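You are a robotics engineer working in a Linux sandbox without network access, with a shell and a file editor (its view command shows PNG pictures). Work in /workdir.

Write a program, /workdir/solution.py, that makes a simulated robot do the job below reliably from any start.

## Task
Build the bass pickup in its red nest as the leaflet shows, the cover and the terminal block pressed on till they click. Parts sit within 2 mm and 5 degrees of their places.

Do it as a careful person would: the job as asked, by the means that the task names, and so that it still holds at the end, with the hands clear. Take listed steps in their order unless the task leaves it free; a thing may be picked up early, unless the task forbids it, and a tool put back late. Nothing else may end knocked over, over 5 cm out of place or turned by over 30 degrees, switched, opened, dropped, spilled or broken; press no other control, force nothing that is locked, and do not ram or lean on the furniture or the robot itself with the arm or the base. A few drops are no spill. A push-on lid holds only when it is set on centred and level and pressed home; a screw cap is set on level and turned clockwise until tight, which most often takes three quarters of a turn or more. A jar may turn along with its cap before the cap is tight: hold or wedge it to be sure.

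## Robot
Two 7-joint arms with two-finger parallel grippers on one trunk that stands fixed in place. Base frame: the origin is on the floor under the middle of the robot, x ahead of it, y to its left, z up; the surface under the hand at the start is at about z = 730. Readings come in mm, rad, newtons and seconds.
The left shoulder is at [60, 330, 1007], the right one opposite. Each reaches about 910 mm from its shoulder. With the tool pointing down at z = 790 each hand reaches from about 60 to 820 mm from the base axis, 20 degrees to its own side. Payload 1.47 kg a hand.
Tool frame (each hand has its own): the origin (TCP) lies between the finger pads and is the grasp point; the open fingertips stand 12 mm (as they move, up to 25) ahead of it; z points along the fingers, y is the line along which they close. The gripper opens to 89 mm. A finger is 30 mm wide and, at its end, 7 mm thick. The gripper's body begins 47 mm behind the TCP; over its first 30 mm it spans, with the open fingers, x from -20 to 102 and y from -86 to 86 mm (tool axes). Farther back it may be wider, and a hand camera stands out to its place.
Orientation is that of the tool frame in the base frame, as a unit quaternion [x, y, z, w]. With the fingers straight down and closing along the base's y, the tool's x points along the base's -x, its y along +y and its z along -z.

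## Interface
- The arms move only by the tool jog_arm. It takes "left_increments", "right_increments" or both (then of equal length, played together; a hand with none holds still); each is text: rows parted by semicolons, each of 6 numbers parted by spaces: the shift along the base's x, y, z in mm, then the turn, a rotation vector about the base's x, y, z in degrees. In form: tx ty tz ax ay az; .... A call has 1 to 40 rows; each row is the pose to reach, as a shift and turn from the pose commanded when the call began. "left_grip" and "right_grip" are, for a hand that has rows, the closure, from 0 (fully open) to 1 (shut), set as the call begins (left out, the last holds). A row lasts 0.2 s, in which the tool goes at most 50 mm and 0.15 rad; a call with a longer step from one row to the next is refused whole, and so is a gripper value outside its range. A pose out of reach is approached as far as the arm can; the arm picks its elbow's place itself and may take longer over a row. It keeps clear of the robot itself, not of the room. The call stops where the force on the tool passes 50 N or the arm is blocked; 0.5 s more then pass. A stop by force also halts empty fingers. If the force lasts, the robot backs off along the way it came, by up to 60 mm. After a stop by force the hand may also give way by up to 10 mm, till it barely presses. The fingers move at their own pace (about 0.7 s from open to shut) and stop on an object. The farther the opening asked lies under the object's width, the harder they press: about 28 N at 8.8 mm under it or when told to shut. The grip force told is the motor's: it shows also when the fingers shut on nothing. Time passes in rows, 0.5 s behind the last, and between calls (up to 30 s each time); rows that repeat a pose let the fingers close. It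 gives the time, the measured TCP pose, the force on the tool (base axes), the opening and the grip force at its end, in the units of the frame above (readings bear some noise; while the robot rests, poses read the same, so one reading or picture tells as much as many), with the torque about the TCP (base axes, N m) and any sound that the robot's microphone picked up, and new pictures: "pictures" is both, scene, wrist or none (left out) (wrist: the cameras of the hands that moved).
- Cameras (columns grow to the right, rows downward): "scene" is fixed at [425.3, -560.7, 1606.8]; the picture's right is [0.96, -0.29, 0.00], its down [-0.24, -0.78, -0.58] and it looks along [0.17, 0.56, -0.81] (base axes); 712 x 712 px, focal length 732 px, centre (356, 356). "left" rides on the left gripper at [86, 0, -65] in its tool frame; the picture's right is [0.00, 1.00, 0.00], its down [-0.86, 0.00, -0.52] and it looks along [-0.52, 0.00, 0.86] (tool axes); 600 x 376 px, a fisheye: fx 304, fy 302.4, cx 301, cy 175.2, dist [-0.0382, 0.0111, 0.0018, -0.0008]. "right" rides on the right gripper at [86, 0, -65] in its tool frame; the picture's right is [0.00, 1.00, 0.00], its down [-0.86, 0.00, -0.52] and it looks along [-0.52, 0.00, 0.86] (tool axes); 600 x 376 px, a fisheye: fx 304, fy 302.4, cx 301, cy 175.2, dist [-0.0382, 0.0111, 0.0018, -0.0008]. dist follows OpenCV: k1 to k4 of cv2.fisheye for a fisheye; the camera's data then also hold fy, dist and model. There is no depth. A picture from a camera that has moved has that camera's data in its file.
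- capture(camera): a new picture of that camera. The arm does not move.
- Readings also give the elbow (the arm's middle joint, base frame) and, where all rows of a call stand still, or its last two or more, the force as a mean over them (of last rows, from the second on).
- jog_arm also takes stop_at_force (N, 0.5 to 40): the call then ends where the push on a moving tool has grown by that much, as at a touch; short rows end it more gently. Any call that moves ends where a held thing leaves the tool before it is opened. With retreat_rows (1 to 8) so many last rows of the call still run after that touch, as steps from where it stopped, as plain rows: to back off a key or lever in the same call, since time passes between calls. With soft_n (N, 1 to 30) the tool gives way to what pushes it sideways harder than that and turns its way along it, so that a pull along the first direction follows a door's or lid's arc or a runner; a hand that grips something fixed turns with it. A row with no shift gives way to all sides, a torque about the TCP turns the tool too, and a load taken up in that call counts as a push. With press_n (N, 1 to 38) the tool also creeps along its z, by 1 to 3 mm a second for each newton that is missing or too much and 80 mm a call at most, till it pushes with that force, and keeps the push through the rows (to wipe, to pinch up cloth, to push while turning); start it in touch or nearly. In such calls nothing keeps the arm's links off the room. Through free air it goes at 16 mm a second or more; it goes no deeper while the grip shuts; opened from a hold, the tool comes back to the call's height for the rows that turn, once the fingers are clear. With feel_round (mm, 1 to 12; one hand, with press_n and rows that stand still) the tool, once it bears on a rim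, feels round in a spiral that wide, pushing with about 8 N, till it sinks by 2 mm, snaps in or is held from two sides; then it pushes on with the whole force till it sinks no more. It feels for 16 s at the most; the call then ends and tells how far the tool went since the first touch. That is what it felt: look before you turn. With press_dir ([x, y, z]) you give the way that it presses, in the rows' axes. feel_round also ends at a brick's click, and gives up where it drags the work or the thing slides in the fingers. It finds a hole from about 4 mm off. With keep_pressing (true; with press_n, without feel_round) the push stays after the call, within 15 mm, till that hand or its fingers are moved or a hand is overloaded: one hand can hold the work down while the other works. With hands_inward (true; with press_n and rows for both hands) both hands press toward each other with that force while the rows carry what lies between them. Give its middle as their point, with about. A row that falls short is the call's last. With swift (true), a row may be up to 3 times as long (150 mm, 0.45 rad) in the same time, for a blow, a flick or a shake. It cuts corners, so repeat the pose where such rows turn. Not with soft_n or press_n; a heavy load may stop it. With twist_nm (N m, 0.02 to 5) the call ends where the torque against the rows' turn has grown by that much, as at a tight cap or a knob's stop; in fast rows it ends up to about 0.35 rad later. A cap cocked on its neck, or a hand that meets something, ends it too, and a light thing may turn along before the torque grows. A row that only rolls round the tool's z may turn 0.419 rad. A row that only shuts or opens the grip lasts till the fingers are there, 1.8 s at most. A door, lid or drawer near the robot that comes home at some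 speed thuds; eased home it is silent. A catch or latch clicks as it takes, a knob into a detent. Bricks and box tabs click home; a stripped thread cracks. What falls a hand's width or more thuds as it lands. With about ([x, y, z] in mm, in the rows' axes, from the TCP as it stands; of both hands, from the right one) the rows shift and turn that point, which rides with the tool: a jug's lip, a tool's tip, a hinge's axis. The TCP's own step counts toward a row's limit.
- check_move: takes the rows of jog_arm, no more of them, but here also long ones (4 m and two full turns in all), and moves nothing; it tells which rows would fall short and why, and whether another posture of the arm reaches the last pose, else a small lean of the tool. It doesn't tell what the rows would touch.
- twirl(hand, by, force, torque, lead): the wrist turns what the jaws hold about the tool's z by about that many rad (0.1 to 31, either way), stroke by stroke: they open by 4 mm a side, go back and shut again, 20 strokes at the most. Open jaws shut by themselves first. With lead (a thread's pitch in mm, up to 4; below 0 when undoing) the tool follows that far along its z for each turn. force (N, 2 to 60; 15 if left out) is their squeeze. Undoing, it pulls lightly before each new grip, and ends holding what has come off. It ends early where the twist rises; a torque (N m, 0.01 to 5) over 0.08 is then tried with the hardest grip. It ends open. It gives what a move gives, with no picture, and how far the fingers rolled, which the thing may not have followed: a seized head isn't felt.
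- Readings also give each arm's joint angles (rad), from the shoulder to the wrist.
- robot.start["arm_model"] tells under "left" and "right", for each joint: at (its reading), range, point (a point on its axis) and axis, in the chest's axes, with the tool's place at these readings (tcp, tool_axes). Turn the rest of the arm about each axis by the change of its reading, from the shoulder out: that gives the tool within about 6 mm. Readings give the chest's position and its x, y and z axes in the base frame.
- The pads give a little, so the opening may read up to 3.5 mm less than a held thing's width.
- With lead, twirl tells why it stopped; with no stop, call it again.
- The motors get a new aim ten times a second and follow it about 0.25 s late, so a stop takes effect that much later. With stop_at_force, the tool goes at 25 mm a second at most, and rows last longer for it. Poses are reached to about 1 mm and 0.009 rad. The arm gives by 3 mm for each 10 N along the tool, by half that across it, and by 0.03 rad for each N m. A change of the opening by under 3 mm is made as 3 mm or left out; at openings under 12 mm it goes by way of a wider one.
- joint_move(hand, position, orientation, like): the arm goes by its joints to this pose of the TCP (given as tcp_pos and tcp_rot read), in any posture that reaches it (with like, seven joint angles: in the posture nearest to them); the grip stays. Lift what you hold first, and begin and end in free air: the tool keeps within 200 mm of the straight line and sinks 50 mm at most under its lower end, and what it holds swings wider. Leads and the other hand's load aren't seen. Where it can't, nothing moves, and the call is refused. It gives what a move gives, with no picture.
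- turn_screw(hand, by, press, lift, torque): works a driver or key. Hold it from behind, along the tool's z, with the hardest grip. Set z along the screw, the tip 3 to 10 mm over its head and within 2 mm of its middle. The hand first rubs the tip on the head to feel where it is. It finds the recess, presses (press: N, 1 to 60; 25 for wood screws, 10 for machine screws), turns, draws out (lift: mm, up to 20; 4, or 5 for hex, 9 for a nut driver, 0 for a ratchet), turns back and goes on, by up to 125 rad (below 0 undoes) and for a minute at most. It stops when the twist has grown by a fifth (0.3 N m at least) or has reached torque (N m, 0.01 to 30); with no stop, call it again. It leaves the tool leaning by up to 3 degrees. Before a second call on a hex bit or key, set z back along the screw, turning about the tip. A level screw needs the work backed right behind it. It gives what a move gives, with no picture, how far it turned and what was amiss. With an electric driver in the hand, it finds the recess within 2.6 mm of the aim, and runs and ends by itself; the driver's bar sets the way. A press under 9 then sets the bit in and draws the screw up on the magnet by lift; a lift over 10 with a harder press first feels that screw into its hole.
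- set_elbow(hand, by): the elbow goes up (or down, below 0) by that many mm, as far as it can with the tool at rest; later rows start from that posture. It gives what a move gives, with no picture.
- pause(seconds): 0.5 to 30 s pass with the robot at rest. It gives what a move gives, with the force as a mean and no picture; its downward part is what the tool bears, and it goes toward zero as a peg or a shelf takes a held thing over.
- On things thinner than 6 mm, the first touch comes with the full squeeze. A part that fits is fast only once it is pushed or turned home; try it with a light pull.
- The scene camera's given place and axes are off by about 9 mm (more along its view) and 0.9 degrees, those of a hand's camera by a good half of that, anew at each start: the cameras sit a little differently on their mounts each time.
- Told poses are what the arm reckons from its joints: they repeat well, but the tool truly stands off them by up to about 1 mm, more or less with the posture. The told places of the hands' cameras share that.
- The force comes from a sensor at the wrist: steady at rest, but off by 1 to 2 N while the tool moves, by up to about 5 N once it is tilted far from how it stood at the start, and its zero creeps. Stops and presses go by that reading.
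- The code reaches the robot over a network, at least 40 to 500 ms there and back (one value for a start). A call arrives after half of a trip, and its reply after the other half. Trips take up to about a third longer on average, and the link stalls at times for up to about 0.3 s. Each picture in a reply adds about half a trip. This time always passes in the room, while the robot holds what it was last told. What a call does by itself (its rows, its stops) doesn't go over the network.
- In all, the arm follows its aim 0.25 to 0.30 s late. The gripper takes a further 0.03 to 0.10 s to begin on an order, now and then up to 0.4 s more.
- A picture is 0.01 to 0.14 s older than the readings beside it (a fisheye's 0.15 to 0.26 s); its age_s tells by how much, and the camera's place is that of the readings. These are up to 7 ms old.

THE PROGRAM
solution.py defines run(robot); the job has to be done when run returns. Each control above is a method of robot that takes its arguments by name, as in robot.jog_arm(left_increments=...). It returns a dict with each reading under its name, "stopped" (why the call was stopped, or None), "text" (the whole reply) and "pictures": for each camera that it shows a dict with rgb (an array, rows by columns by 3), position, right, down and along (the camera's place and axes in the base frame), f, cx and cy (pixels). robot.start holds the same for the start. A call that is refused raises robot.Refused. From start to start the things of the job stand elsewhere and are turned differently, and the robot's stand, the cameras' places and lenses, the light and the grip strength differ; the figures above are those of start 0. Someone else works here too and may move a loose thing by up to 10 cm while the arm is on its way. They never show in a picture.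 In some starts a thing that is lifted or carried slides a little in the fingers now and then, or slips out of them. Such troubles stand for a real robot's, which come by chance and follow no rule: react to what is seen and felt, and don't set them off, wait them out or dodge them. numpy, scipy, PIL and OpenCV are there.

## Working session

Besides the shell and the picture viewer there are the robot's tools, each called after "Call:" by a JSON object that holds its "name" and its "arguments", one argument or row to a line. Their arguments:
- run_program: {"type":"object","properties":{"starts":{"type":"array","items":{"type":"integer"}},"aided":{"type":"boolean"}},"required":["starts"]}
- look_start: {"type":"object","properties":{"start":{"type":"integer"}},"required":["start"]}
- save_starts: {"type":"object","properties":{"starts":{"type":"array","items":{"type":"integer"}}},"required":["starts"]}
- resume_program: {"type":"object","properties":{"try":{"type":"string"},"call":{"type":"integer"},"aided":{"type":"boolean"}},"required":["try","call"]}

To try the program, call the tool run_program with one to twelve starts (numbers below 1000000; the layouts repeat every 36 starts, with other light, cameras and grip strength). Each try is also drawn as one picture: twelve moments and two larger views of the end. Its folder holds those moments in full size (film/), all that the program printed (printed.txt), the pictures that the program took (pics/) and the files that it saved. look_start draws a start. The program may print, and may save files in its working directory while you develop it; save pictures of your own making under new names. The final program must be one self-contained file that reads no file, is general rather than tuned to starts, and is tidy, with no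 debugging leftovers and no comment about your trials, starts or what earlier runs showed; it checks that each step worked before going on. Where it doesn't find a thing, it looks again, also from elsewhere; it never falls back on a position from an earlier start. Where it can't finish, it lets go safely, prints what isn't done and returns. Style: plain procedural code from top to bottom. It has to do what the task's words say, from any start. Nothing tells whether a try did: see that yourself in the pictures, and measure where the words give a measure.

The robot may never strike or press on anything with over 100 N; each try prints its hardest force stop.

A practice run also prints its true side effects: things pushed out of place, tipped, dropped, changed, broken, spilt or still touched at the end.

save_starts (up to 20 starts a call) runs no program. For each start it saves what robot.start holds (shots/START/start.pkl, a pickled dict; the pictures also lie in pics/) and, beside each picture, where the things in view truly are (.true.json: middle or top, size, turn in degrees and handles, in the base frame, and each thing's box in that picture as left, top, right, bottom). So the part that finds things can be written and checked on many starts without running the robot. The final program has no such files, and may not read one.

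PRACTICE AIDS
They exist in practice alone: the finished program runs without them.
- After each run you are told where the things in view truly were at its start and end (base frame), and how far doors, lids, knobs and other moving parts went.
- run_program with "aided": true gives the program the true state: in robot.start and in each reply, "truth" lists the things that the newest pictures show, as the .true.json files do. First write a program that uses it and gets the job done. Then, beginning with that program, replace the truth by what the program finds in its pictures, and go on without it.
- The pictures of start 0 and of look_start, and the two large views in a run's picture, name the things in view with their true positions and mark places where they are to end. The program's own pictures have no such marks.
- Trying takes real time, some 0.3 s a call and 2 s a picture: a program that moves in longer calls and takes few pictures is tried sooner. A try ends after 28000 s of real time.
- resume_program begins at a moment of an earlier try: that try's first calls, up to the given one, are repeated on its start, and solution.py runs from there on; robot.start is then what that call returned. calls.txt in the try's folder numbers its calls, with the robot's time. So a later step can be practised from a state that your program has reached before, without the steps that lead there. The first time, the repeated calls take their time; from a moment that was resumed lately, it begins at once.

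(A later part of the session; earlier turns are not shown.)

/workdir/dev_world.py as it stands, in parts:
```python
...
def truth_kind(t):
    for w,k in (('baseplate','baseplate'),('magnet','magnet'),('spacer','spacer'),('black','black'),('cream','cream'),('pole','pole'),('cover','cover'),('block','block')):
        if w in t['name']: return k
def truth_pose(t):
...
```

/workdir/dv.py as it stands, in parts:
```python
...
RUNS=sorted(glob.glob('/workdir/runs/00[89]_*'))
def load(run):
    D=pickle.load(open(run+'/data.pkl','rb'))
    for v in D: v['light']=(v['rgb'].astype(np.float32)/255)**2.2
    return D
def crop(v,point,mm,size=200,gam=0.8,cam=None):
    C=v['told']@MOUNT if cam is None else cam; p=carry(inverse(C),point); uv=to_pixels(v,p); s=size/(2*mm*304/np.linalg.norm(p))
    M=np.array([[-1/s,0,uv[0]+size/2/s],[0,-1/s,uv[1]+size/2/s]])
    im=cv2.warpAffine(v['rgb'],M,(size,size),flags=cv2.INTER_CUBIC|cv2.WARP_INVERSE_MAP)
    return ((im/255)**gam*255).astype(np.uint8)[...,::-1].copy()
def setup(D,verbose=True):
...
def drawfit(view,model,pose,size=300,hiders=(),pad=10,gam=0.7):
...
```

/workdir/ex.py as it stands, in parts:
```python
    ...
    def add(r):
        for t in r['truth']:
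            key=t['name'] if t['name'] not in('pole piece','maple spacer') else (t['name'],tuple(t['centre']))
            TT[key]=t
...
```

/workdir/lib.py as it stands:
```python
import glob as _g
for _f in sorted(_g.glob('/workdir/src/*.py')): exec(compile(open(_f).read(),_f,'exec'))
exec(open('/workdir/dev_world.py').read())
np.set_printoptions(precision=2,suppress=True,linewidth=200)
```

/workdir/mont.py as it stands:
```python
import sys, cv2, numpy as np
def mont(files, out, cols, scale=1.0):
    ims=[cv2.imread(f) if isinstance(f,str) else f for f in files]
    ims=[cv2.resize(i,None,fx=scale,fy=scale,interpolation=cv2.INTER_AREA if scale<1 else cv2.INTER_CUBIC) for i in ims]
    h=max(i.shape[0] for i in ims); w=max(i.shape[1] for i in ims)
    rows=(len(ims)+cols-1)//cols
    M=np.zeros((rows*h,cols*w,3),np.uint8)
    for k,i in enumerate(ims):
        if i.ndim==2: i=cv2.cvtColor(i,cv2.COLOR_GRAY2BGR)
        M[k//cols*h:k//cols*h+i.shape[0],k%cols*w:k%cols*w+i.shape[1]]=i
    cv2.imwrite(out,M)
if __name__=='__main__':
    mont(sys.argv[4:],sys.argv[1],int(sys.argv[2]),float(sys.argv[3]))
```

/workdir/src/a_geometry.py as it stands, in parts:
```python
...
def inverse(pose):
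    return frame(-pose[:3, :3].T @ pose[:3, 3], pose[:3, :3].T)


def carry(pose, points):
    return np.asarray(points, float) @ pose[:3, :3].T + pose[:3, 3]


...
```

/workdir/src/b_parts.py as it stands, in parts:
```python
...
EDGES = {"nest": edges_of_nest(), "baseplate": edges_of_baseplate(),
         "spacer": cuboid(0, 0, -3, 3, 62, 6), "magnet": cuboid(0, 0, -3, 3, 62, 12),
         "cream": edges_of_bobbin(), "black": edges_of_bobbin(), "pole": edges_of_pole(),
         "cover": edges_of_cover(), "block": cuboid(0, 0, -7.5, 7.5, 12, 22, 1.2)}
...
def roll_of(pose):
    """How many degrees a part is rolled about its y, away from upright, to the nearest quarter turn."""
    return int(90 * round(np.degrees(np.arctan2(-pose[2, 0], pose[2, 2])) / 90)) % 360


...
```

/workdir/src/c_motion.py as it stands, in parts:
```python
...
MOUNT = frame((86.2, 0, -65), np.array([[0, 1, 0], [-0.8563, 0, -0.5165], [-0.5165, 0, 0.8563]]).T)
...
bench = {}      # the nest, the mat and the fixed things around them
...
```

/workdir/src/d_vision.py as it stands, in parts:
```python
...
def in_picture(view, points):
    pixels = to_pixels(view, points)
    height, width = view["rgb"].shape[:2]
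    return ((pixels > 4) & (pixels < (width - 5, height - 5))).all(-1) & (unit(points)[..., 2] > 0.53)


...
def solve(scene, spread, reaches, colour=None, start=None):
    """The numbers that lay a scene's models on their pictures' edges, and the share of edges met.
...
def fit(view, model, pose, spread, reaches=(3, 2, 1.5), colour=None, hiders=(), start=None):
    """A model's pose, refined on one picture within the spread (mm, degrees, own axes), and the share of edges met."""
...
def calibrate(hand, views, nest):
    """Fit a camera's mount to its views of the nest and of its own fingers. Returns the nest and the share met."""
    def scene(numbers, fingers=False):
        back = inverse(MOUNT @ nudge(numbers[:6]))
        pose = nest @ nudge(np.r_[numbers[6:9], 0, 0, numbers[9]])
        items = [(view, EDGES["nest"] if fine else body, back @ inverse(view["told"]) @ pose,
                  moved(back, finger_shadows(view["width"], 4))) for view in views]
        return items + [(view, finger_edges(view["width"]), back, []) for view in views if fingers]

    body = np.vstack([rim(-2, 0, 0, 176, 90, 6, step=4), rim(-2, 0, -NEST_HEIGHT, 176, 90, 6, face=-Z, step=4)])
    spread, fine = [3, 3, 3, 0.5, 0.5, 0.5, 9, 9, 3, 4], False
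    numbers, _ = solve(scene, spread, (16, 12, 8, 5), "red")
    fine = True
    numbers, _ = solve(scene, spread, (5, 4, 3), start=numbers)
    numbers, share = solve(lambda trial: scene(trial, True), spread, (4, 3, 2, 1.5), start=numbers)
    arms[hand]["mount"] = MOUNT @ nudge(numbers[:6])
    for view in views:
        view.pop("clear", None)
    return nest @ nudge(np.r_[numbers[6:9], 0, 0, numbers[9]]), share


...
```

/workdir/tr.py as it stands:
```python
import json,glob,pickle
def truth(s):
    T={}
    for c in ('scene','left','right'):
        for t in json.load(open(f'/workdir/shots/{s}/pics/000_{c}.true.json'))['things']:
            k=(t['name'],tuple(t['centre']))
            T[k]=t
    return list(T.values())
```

```bash
cd /workdir && python3 - <<'E'
from tr import truth
for t in truth(0): print(t)
E
```

```text
{'name': 'pickup baseplate', 'centre': [575.0, 33.0, 750.0], 'size': [126.0, 54.0, 20.0], 'yaw': -71.0, 'tilt': 0, 'foot_top_z': [740.0, 760.0], 'box': [451, 147, 516, 198]}
{'name': 'bar magnet', 'centre': [677.0, 115.0, 751.0], 'size': [62.0, 12.0, 6.0], 'yaw': -90.0, 'tilt': 0, 'foot_top_z': [748.0, 754.0], 'box': [490, 218, 517, 229]}
{'name': 'maple spacer', 'centre': [667.0, 215.0, 751.0], 'size': [62.0, 6.0, 6.0], 'yaw': -90.0, 'tilt': 0, 'foot_top_z': [748.0, 754.0], 'box': [529, 213, 550, 219]}
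{'name': 'maple spacer', 'centre': [707.0, 215.0, 751.0], 'size': [62.0, 6.0, 6.0], 'yaw': -90.0, 'tilt': 0, 'foot_top_z': [748.0, 754.0], 'box': [521, 227, 542, 235]}
{'name': 'black coil bobbin', 'centre': [575.0, 257.0, 746.0], 'size': [95.0, 22.0, 13.0], 'yaw': 57.0, 'tilt': 0, 'foot_top_z': [740.0, 753.0], 'box': [556, 160, 577, 192]}
{'name': 'cream coil bobbin', 'centre': [860.0, 243.0, 746.0], 'size': [95.0, 22.0, 13.0], 'yaw': -26.0, 'tilt': 0, 'foot_top_z': [740.0, 753.0], 'box': [497, 261, 527, 293]}
{'name': 'pole piece', 'centre': [540.0, -84.0, 751.0], 'size': [9.0, 9.0, 22.0], 'yaw': -145.0, 'tilt': 0, 'foot_top_z': [740.0, 762.0], 'box': [425, 147, 437, 160]}
{'name': 'pole piece', 'centre': [770.0, -225.0, 751.0], 'size': [9.0, 9.0, 22.0], 'yaw': -108.0, 'tilt': 0, 'foot_top_z': [740.0, 762.0], 'box': [321, 263, 326, 275]}
{'name': 'pole piece', 'centre': [794.0, -367.0, 751.0], 'size': [9.0, 9.0, 22.0], 'yaw': 1.0, 'tilt': 0, 'foot_top_z': [740.0, 762.0], 'box': [242, 269, 248, 281]}
{'name': 'pole piece', 'centre': [508.0, -161.0, 741.0], 'size': [9.0, 9.0, 22.0], 'yaw': 106.0, 'tilt': 0, 'foot_top_z': [730.0, 752.0], 'box': [376, 122, 386, 134]}
{'name': 'pole piece', 'centre': [615.0, -81.0, 751.0], 'size': [9.0, 9.0, 22.0], 'yaw': -19.0, 'tilt': 0, 'foot_top_z': [740.0, 762.0], 'box': [417, 192, 427, 204]}
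{'name': 'pole piece', 'centre': [521.0, -187.0, 741.0], 'size': [9.0, 9.0, 22.0], 'yaw': -69.0, 'tilt': 0, 'foot_top_z': [730.0, 752.0], 'box': [356, 129, 366, 142]}
{'name': 'pole piece', 'centre': [717.0, -233.0, 751.0], 'size': [9.0, 9.0, 22.0], 'yaw': -95.0, 'tilt': 0, 'foot_top_z': [740.0, 762.0], 'box': [317, 241, 324, 254]}
{'name': 'pole piece', 'centre': [770.0, -345.0, 751.0], 'size': [9.0, 9.0, 22.0], 'yaw': 78.0, 'tilt': 0, 'foot_top_z': [740.0, 762.0], 'box': [251, 261, 260, 273]}
{'name': 'pickup cover', 'centre': [541.0, -313.0, 750.0], 'size': [101.0, 52.0, 19.0], 'yaw': 99.0, 'tilt': 0, 'foot_top_z': [740.0, 759.0], 'box': [224, 124, 306, 175]}
{'name': 'terminal block', 'centre': [666.0, -254.0, 746.0], 'size': [12.0, 22.0, 15.0], 'yaw': -23.0, 'tilt': 90, 'foot_top_z': [740.0, 752.0], 'box': [300, 214, 317, 230]}
```

```bash
cd /workdir && python3 - <<'E'
s=open('src/d_vision.py').read()
s=s.replace("""    spread, fine = [3, 3, 3, 0.5, 0.5, 0.5, 9, 9, 3, 4], False
    numbers, _ = solve(scene, spread, (16, 12, 8, 5), "red")
    fine = True
    numbers, _ = solve(scene, spread, (5, 4, 3), start=numbers)
    numbers, share = solve(lambda trial: scene(trial, True), spread, (4, 3, 2, 1.5), start=numbers)
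""","""    spread, fine = np.array([4, 4, 7, 0.6, 0.6, 0.6, 9, 9, 0, 4]), False
    numbers, _ = solve(scene, spread, (16, 12, 8, 5), "red")
    fine = True
    numbers, _ = solve(scene, spread, (5, 4, 3), start=numbers)
    spread[8] = 3
    numbers, share = solve(lambda trial: scene(trial, True), spread, (8, 6, 4, 3, 2, 1.5), start=numbers)
""")
open('src/d_vision.py','w').write(s)
E
cat > t6.py <<'E'
exec(open('dv.py').read())
ims=[]
for run in RUNS:
    D=load(run); V=setup(D)
    out=''
    for v in D:
        if v['tag'] in('cover','magnet','cream','baseplate'):
            k=v['tag']; t=[t for t in v['truth'] if truth_kind(t)==k]
            if not t or t[0]['tilt']>0: continue
            g=truth_pose(t[0])
            p,sh=fit(v,EDGES[k],g,[3,3,3,0,0,3],(6,4,3,2,1.5))
            out+=' %s %s %s %.2f'%(k,v['hand'][0],p[:3,3]-g[:3,3],sh)
    print('     ',out)
    n=[v for v in V if v['tag']=='nest'][0]
    ims.append(drawfit(n,EDGES['nest'],bench['nest'],400))
mont(ims[:12],'v/a.png',4)
E
python3 t6.py
```

```text
nest [703.22  73.15 759.95] -89.93 90.07 off [ 0.82 -0.59  0.62] share 0.66 0.59 [-3.23  3.18  1.55 -0.18  0.08  0.23] [ 0.34  5.82 16.31  0.45  0.44 -0.4 ]
       magnet l [ 1.22  0.8  -0.83] 0.43 cream l [ 0.82  0.03 -0.02] 0.94 cover l [ 1.96 -3.64 -0.48] 0.25
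nest [652.42  23.47 759.71] -89.69 -89.86 off [-0.94  0.71  0.37] share 0.72 0.69 [  0.84  -1.72 -10.38  -0.17   0.47   0.07] [-0.71  2.31 -2.85 -0.48  0.28 -0.23]
       magnet l [ 0.18  0.71 -1.1 ] 0.55 cream l [-0.28  0.71 -0.5 ] 0.89
nest [653.2   74.47 760.12] -90.21 -89.86 off [0.6  0.37 0.61] share 0.75 0.71 [ 5.57  1.75 -5.72 -0.64  0.53  0.3 ] [-2.14 -2.36 -5.41  0.36 -0.15  0.17]
       magnet l [ 0.4   1.4  -0.77] 0.51 cream l [0.67 1.73 0.27] 0.35 cover l [ 0.45  1.09 -0.4 ] 0.60
nest [ 652.87 -126.76  760.74] -90.05 -90.05 off [0.55 0.22 0.17] share 0.67 0.71 [ 0.89  0.68 10.29 -0.52 -0.15  0.06] [-2.44 -1.22  9.15  0.07  0.32  0.2 ]
       magnet r [ 1.16 -1.87 -3.46] 0.78 cream l [0.18 0.07 0.18] 0.93 cover r [ 1.26 -0.23 -0.06] 0.73
nest [652.35 -26.53 759.92] -90.08 -89.90 off [0.28 0.35 0.42] share 0.66 0.69 [-0.45 -1.1   0.82  0.4   0.45  0.26] [-2.9   1.45 -8.25 -0.1   0.09  0.42]
       magnet l [ 0.53  1.28 -1.28] 0.62 cream l [-0.16  0.25 -0.22] 0.92
nest [653.26  75.3  758.45] 89.90 -89.70 off [ 0.57  1.58 -1.06] share 0.64 0.67 [ 5.91 -0.78 -7.44  0.92  0.21 -0.41] [ 1.19 -1.38  1.69 -0.12  0.09  0.04]
       magnet l [ 1.08  2.34 -1.47] 0.46 cream l [ 0.51  0.95 -1.86] 0.93 cover l [ 0.94  2.84 -2.24] 0.70
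nest [652.35 -26.43 759.73] -90.14 -89.93 off [-0.    0.14  0.45] share 0.68 0.66 [-1.7  -0.82  5.26 -0.33  0.14  0.41] [-4.83  0.53  3.86  0.03 -0.19 -0.23]
       magnet l [ 0.67  1.27 -1.27] 0.49 cream l [-0.04  0.74 -0.44] 0.93 cover r [-1.3   0.49 -0.54] 0.76
nest [ 703.27 -126.26  759.78] -90.12 -89.86 off [-0.03 -0.67  0.93] share 0.67 0.72 [ 0.2  -1.69 -3.05 -0.46  0.05  0.05] [-5.41 -0.66 -3.13 -0.05 -0.54  0.03]
       baseplate r [ 0.26  0.41 -1.32] 0.46 magnet r [ 1.12 -2.62 -4.52] 0.82 cream l [ 0.55  1.04 -0.57] 0.96
nest [652.21 -26.86 759.86] -90.05 -89.84 off [0.45 0.32 0.41] share 0.71 0.67 [ -6.05  -2.12 -10.89  -0.33   0.62   0.49] [-3.   -0.66 -5.04 -0.19 -0.11 -0.21]
       magnet l [-0.35  0.29 -1.43] 0.45 cream l [-0.45 -0.77 -0.45] 0.91 cover r [-0.63 -0.08 -0.59] 0.65
nest [652.48 -26.49 759.87] -90.01 -90.02 off [1.43 0.3  0.57] share 0.68 0.69 [ 0.6   0.03  2.24  0.13  0.63 -0.2 ] [ 0.36 -1.74 -4.74 -0.5   0.01 -0.08]
       baseplate r [-0.39  0.7  -0.15] 0.53 magnet l [ 0.07  0.77 -1.17] 0.50 cream l [ 0.07  0.18 -0.39] 0.88 cover r [-0.02  0.15 -0.58] 0.69
nest [702.87  23.25 759.76] -89.88 -89.88 off [-0.73  0.07  0.29] share 0.73 0.70 [-3.1   4.38 -1.83  0.16  0.64 -0.1 ] [-0.66  3.   -3.87 -0.48  0.26 -0.27]
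       magnet l [ 0.5   0.85 -1.85] 0.42 cream l [-0.23  0.12 -1.51] 0.94 cover l [-0.52 -0.33 -1.22] 0.58
nest [652.91  73.81 759.09] -90.29 -89.84 off [0.79 0.41 0.98] share 0.72 0.71 [1.65 3.44 8.23 0.2  0.28 0.2 ] [-3.43  3.49 -4.09  0.12  0.23 -0.61]
       magnet l [-0.18  1.14 -1.53] 0.53 cream l [ 0.47  0.62 -1.25] 0.92 cover r [-0.18  0.83 -1.48] 0.65
nest [702.78  74.21 760.45] -90.00 -89.78 off [0.31 1.28 1.16] share 0.75 0.70 [-0.02  4.99  2.64 -0.17 -0.15 -0.38] [-2.08 -0.06  1.48 -0.38 -0.2   0.1 ]
       magnet l [ 0.57  2.32 -1.76] 0.51 cream l [-0.17  1.56 -0.09] 0.92 cover l [-0.23  1.21  0.63] 0.58
nest [702.6   72.89 759.81] -90.02 -89.85 off [0.92 0.4  0.88] share 0.71 0.70 [ 3.54  0.32 10.01  0.03 -0.23 -0.31] [-2.26  3.78 -7.26 -0.03  0.59  0.42]
       magnet l [-0.36 -1.08 -1.76] 0.65 cream l [ 0.26 -0.19 -0.36] 0.80 cover r [-0.67  0.18 -1.06] 0.73
```

View /workdir/v/a.png

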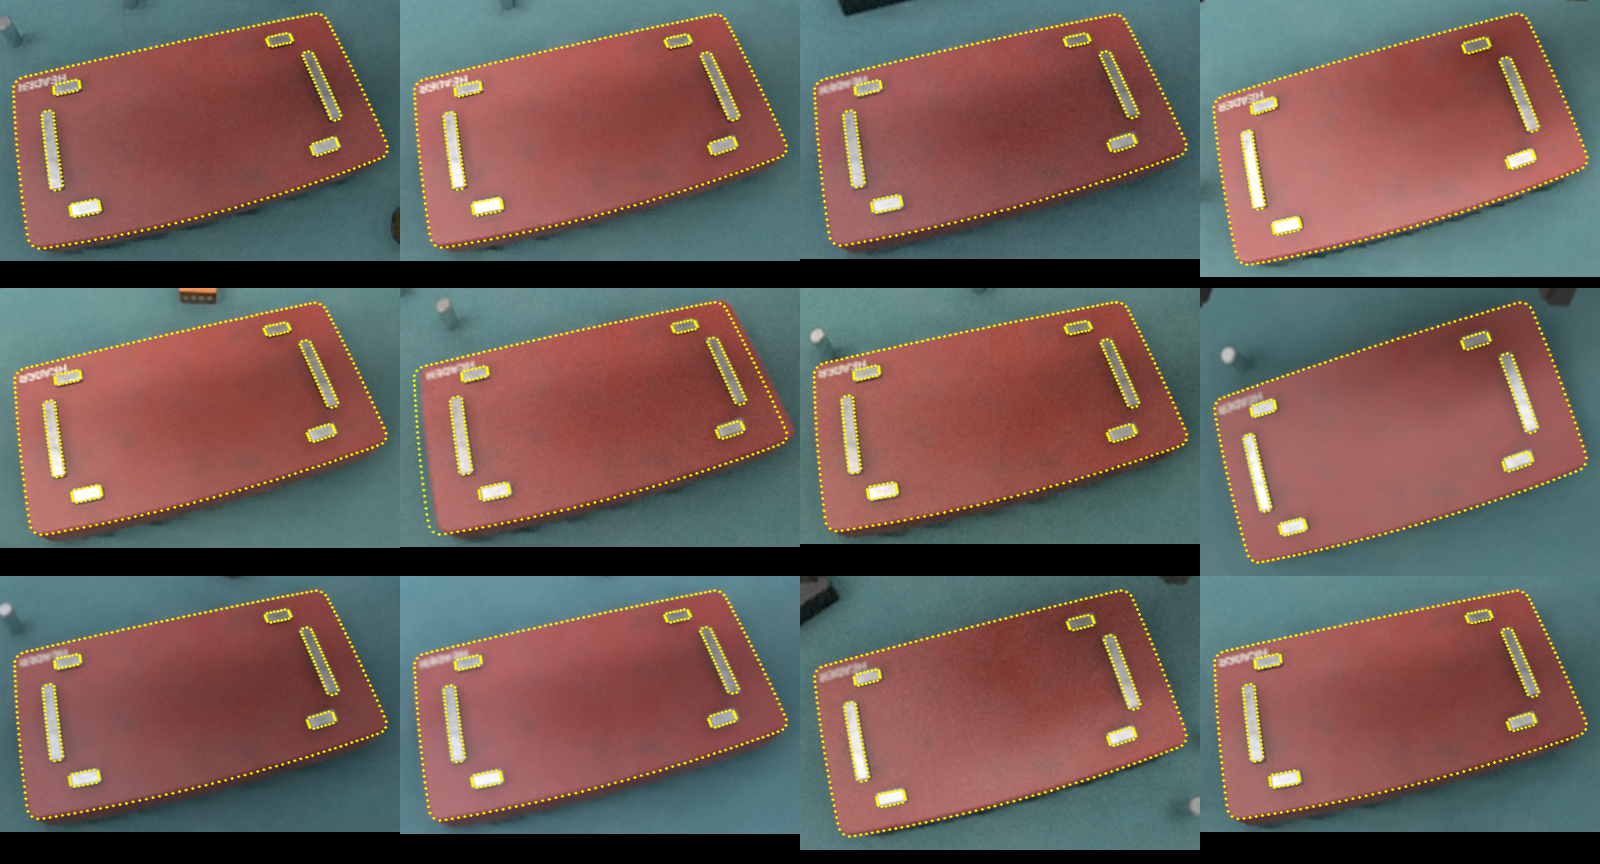

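```bash
cd /workdir && python3 - <<'E'
from tr import truth
import collections, numpy as np
C=collections.defaultdict(lambda:collections.defaultdict(list))
R=collections.defaultdict(list)
for s in range(36):
    T=truth(s)
    for t in T:
        C[t['name']][(tuple(t['foot_top_z']),t['tilt'])].append(s); R[t['name']].append(t['centre'][:2])
for n in C:
    r=np.array(R[n]); print(n,len(r),r.min(0),r.max(0))
    for k,v in sorted(C[n].items()): print('    ',k,len(v),v if len(v)<12 else '')
E
```

```text
pickup baseplate 36 [439. -89.] [617. 387.]
     ((730.0, 762.0), 7) 1 [17]
     ((730.0, 763.0), 6) 2 [7, 8]
     ((730.0, 763.0), 9) 1 [22]
     ((730.0, 763.0), 12) 1 [2]
     ((730.0, 765.0), 8) 2 [1, 18]
     ((730.0, 766.0), 6) 1 [9]
     ((730.0, 766.0), 9) 2 [4, 31]
     ((730.0, 766.0), 14) 1 [3]
     ((730.0, 767.0), 8) 1 [16]
     ((732.0, 776.0), 10) 2 [32, 33]
     ((734.0, 778.0), 10) 1 [26]
     ((737.0, 778.0), 10) 1 [27]
     ((738.0, 769.0), 10) 1 [20]
     ((740.0, 760.0), 0) 12 
     ((740.0, 769.0), 4) 3 [11, 15, 34]
     ((740.0, 770.0), 4) 1 [21]
     ((740.0, 772.0), 5) 1 [30]
     ((740.0, 776.0), 6) 1 [35]
     ((748.0, 769.0), 0) 1 [12]
bar magnet 36 [627.  65.] [678. 265.]
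     ((748.0, 754.0), 0) 36 
maple spacer 72 [617. 165.] [708. 365.]
     ((748.0, 754.0), 0) 72 
black coil bobbin 36 [ 445. -118.] [811. 465.]
     ((729.0, 758.0), 22) 1 [15]
     ((729.0, 759.0), 10) 1 [34]
     ((730.0, 755.0), 7) 1 [11]
     ((740.0, 753.0), 0) 33 
cream coil bobbin 36 [767.  15.] [909. 417.]
     ((740.0, 753.0), 0) 36 
pole piece 288 [ 442. -514.] [807. 183.]
     ((728.0, 741.0), 90) 5 [2, 7, 18, 28, 32]
     ((730.0, 739.0), 90) 1 [8]
     ((730.0, 752.0), 0) 26 
     ((740.0, 762.0), 0) 256 
pickup cover 36 [ 444. -474.] [758. 145.]
     ((730.0, 761.0), 8) 1 [3]
     ((730.0, 763.0), 7) 1 [31]
     ((730.0, 763.0), 8) 1 [6]
     ((730.0, 763.0), 9) 1 [28]
     ((730.0, 764.0), 8) 1 [16]
     ((730.0, 765.0), 8) 1 [5]
     ((730.0, 767.0), 11) 1 [2]
     ((730.0, 769.0), 10) 1 [13]
     ((740.0, 759.0), 0) 28 
terminal block 36 [ 433. -462.] [798.  68.]
     ((730.0, 742.0), 90) 2 [7, 29]
     ((730.0, 745.0), 180) 1 [21]
     ((740.0, 752.0), 90) 33 
```

```bash
cd /workdir && cat > t7.py <<'E'
exec(open('dv.py').read())
from tr import truth
for run in RUNS:
    D=pickle.load(open(run+'/data.pkl','rb')); s=int(run.split('start')[1])
    T0=truth(s%36); seen=set(); lastok={}
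    for i,v in enumerate(D):
        for t in v['truth']:
            same=[u for u in T0 if u['name']==t['name']]
            d=min(np.linalg.norm(np.subtract(u['centre'],t['centre'])) for u in same)
            if d<3: lastok[t['name']]=(i,v['tag'],v['time'])
            elif (t['name'],tuple(t['centre'])) not in seen:
                seen.add((t['name'],tuple(t['centre'])))
                print(s,t['name'],'d=%.0f'%d,'first seen at',i,v['tag'],v['time'],'tcp dist %.0f'%np.linalg.norm(v['told'][:3,3]-t['centre']),'last ok',lastok.get(t['name']),t['centre'],t['yaw'],t['tilt'],'was',same[0]['centre'],same[0]['yaw'],same[0]['tilt'])
E
python3 t7.py
```

```text
17 pickup cover d=61 first seen at 20 cover 104.3 tcp dist 88 last ok (19, 'pole', 97.4) [608.0, 199.0, 750.0] -132.0 0 was [579.0, 145.0, 750.0] -130.0 0
107 black coil bobbin d=98 first seen at 15 black 85.7 tcp dist 122 last ok (14, 'cream', 82.3) [816.0, 225.0, 746.0] 75.0 0 was [718.0, 227.0, 746.0] 109.0 0Traceback (most recent call last):
  File "/workdir/t7.py", line 9, in <module>
    d=min(np.linalg.norm(np.subtract(u['centre'],t['centre'])) for u in same)
ValueError: min() iterable argument is empty
```

```bash
cd /workdir && sed -i "s/            d=min(np/            if not same: continue\n            d=min(np/" t7.py && python3 t7.py; python3 - <<'E'
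import pickle
D=pickle.load(open('/workdir/runs/009_start107/data.pkl','rb'))
print({t['name'] for v in D for t in v['truth']})
print([t for v in D for t in v['truth'] if t['name'] not in ('pickup baseplate','bar magnet','maple spacer','black coil bobbin','cream coil bobbin','pole piece','pickup cover','terminal block')][:3])
E
```

```text
17 pickup cover d=61 first seen at 20 cover 104.3 tcp dist 88 last ok (19, 'pole', 97.4) [608.0, 199.0, 750.0] -132.0 0 was [579.0, 145.0, 750.0] -130.0 0
107 black coil bobbin d=98 first seen at 15 black 85.7 tcp dist 122 last ok (14, 'cream', 82.3) [816.0, 225.0, 746.0] 75.0 0 was [718.0, 227.0, 746.0] 109.0 0
{'cream coil bobbin', 'terminal block', 'pickup baseplate', 'pickup cover', 'maple spacer', 'black coil bobbin', 'pole piece', 'bar magnet'}
[]
```

```bash
cd /workdir && cat > t8.py <<'E'
exec(open('dv.py').read())
ims=[]
for run in RUNS:
    D=load(run)
    for v in D:
        if v['tag'] in('block','block2'):
            ims.append(crop(v,v['guess'][:3,3],26,190))
mont(ims[:42],'v/a.png',9)
ims=[]
for run in RUNS:
    D=load(run)
    for v in D:
        if v['tag']=='pole' and roll_of(v['guess']):
            ims.append(crop(v,v['guess'][:3,3],30,240))
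            for u in D:
                if u['tag']=='survey' and in_picture(u,carry(inverse(u['told']@MOUNT),v['guess'][:3,3])): ims.append(crop(u,v['guess'][:3,3],30,240))
mont(ims,'v/b.png',6)
E
python3 t8.py
```

```text
(no output)
```

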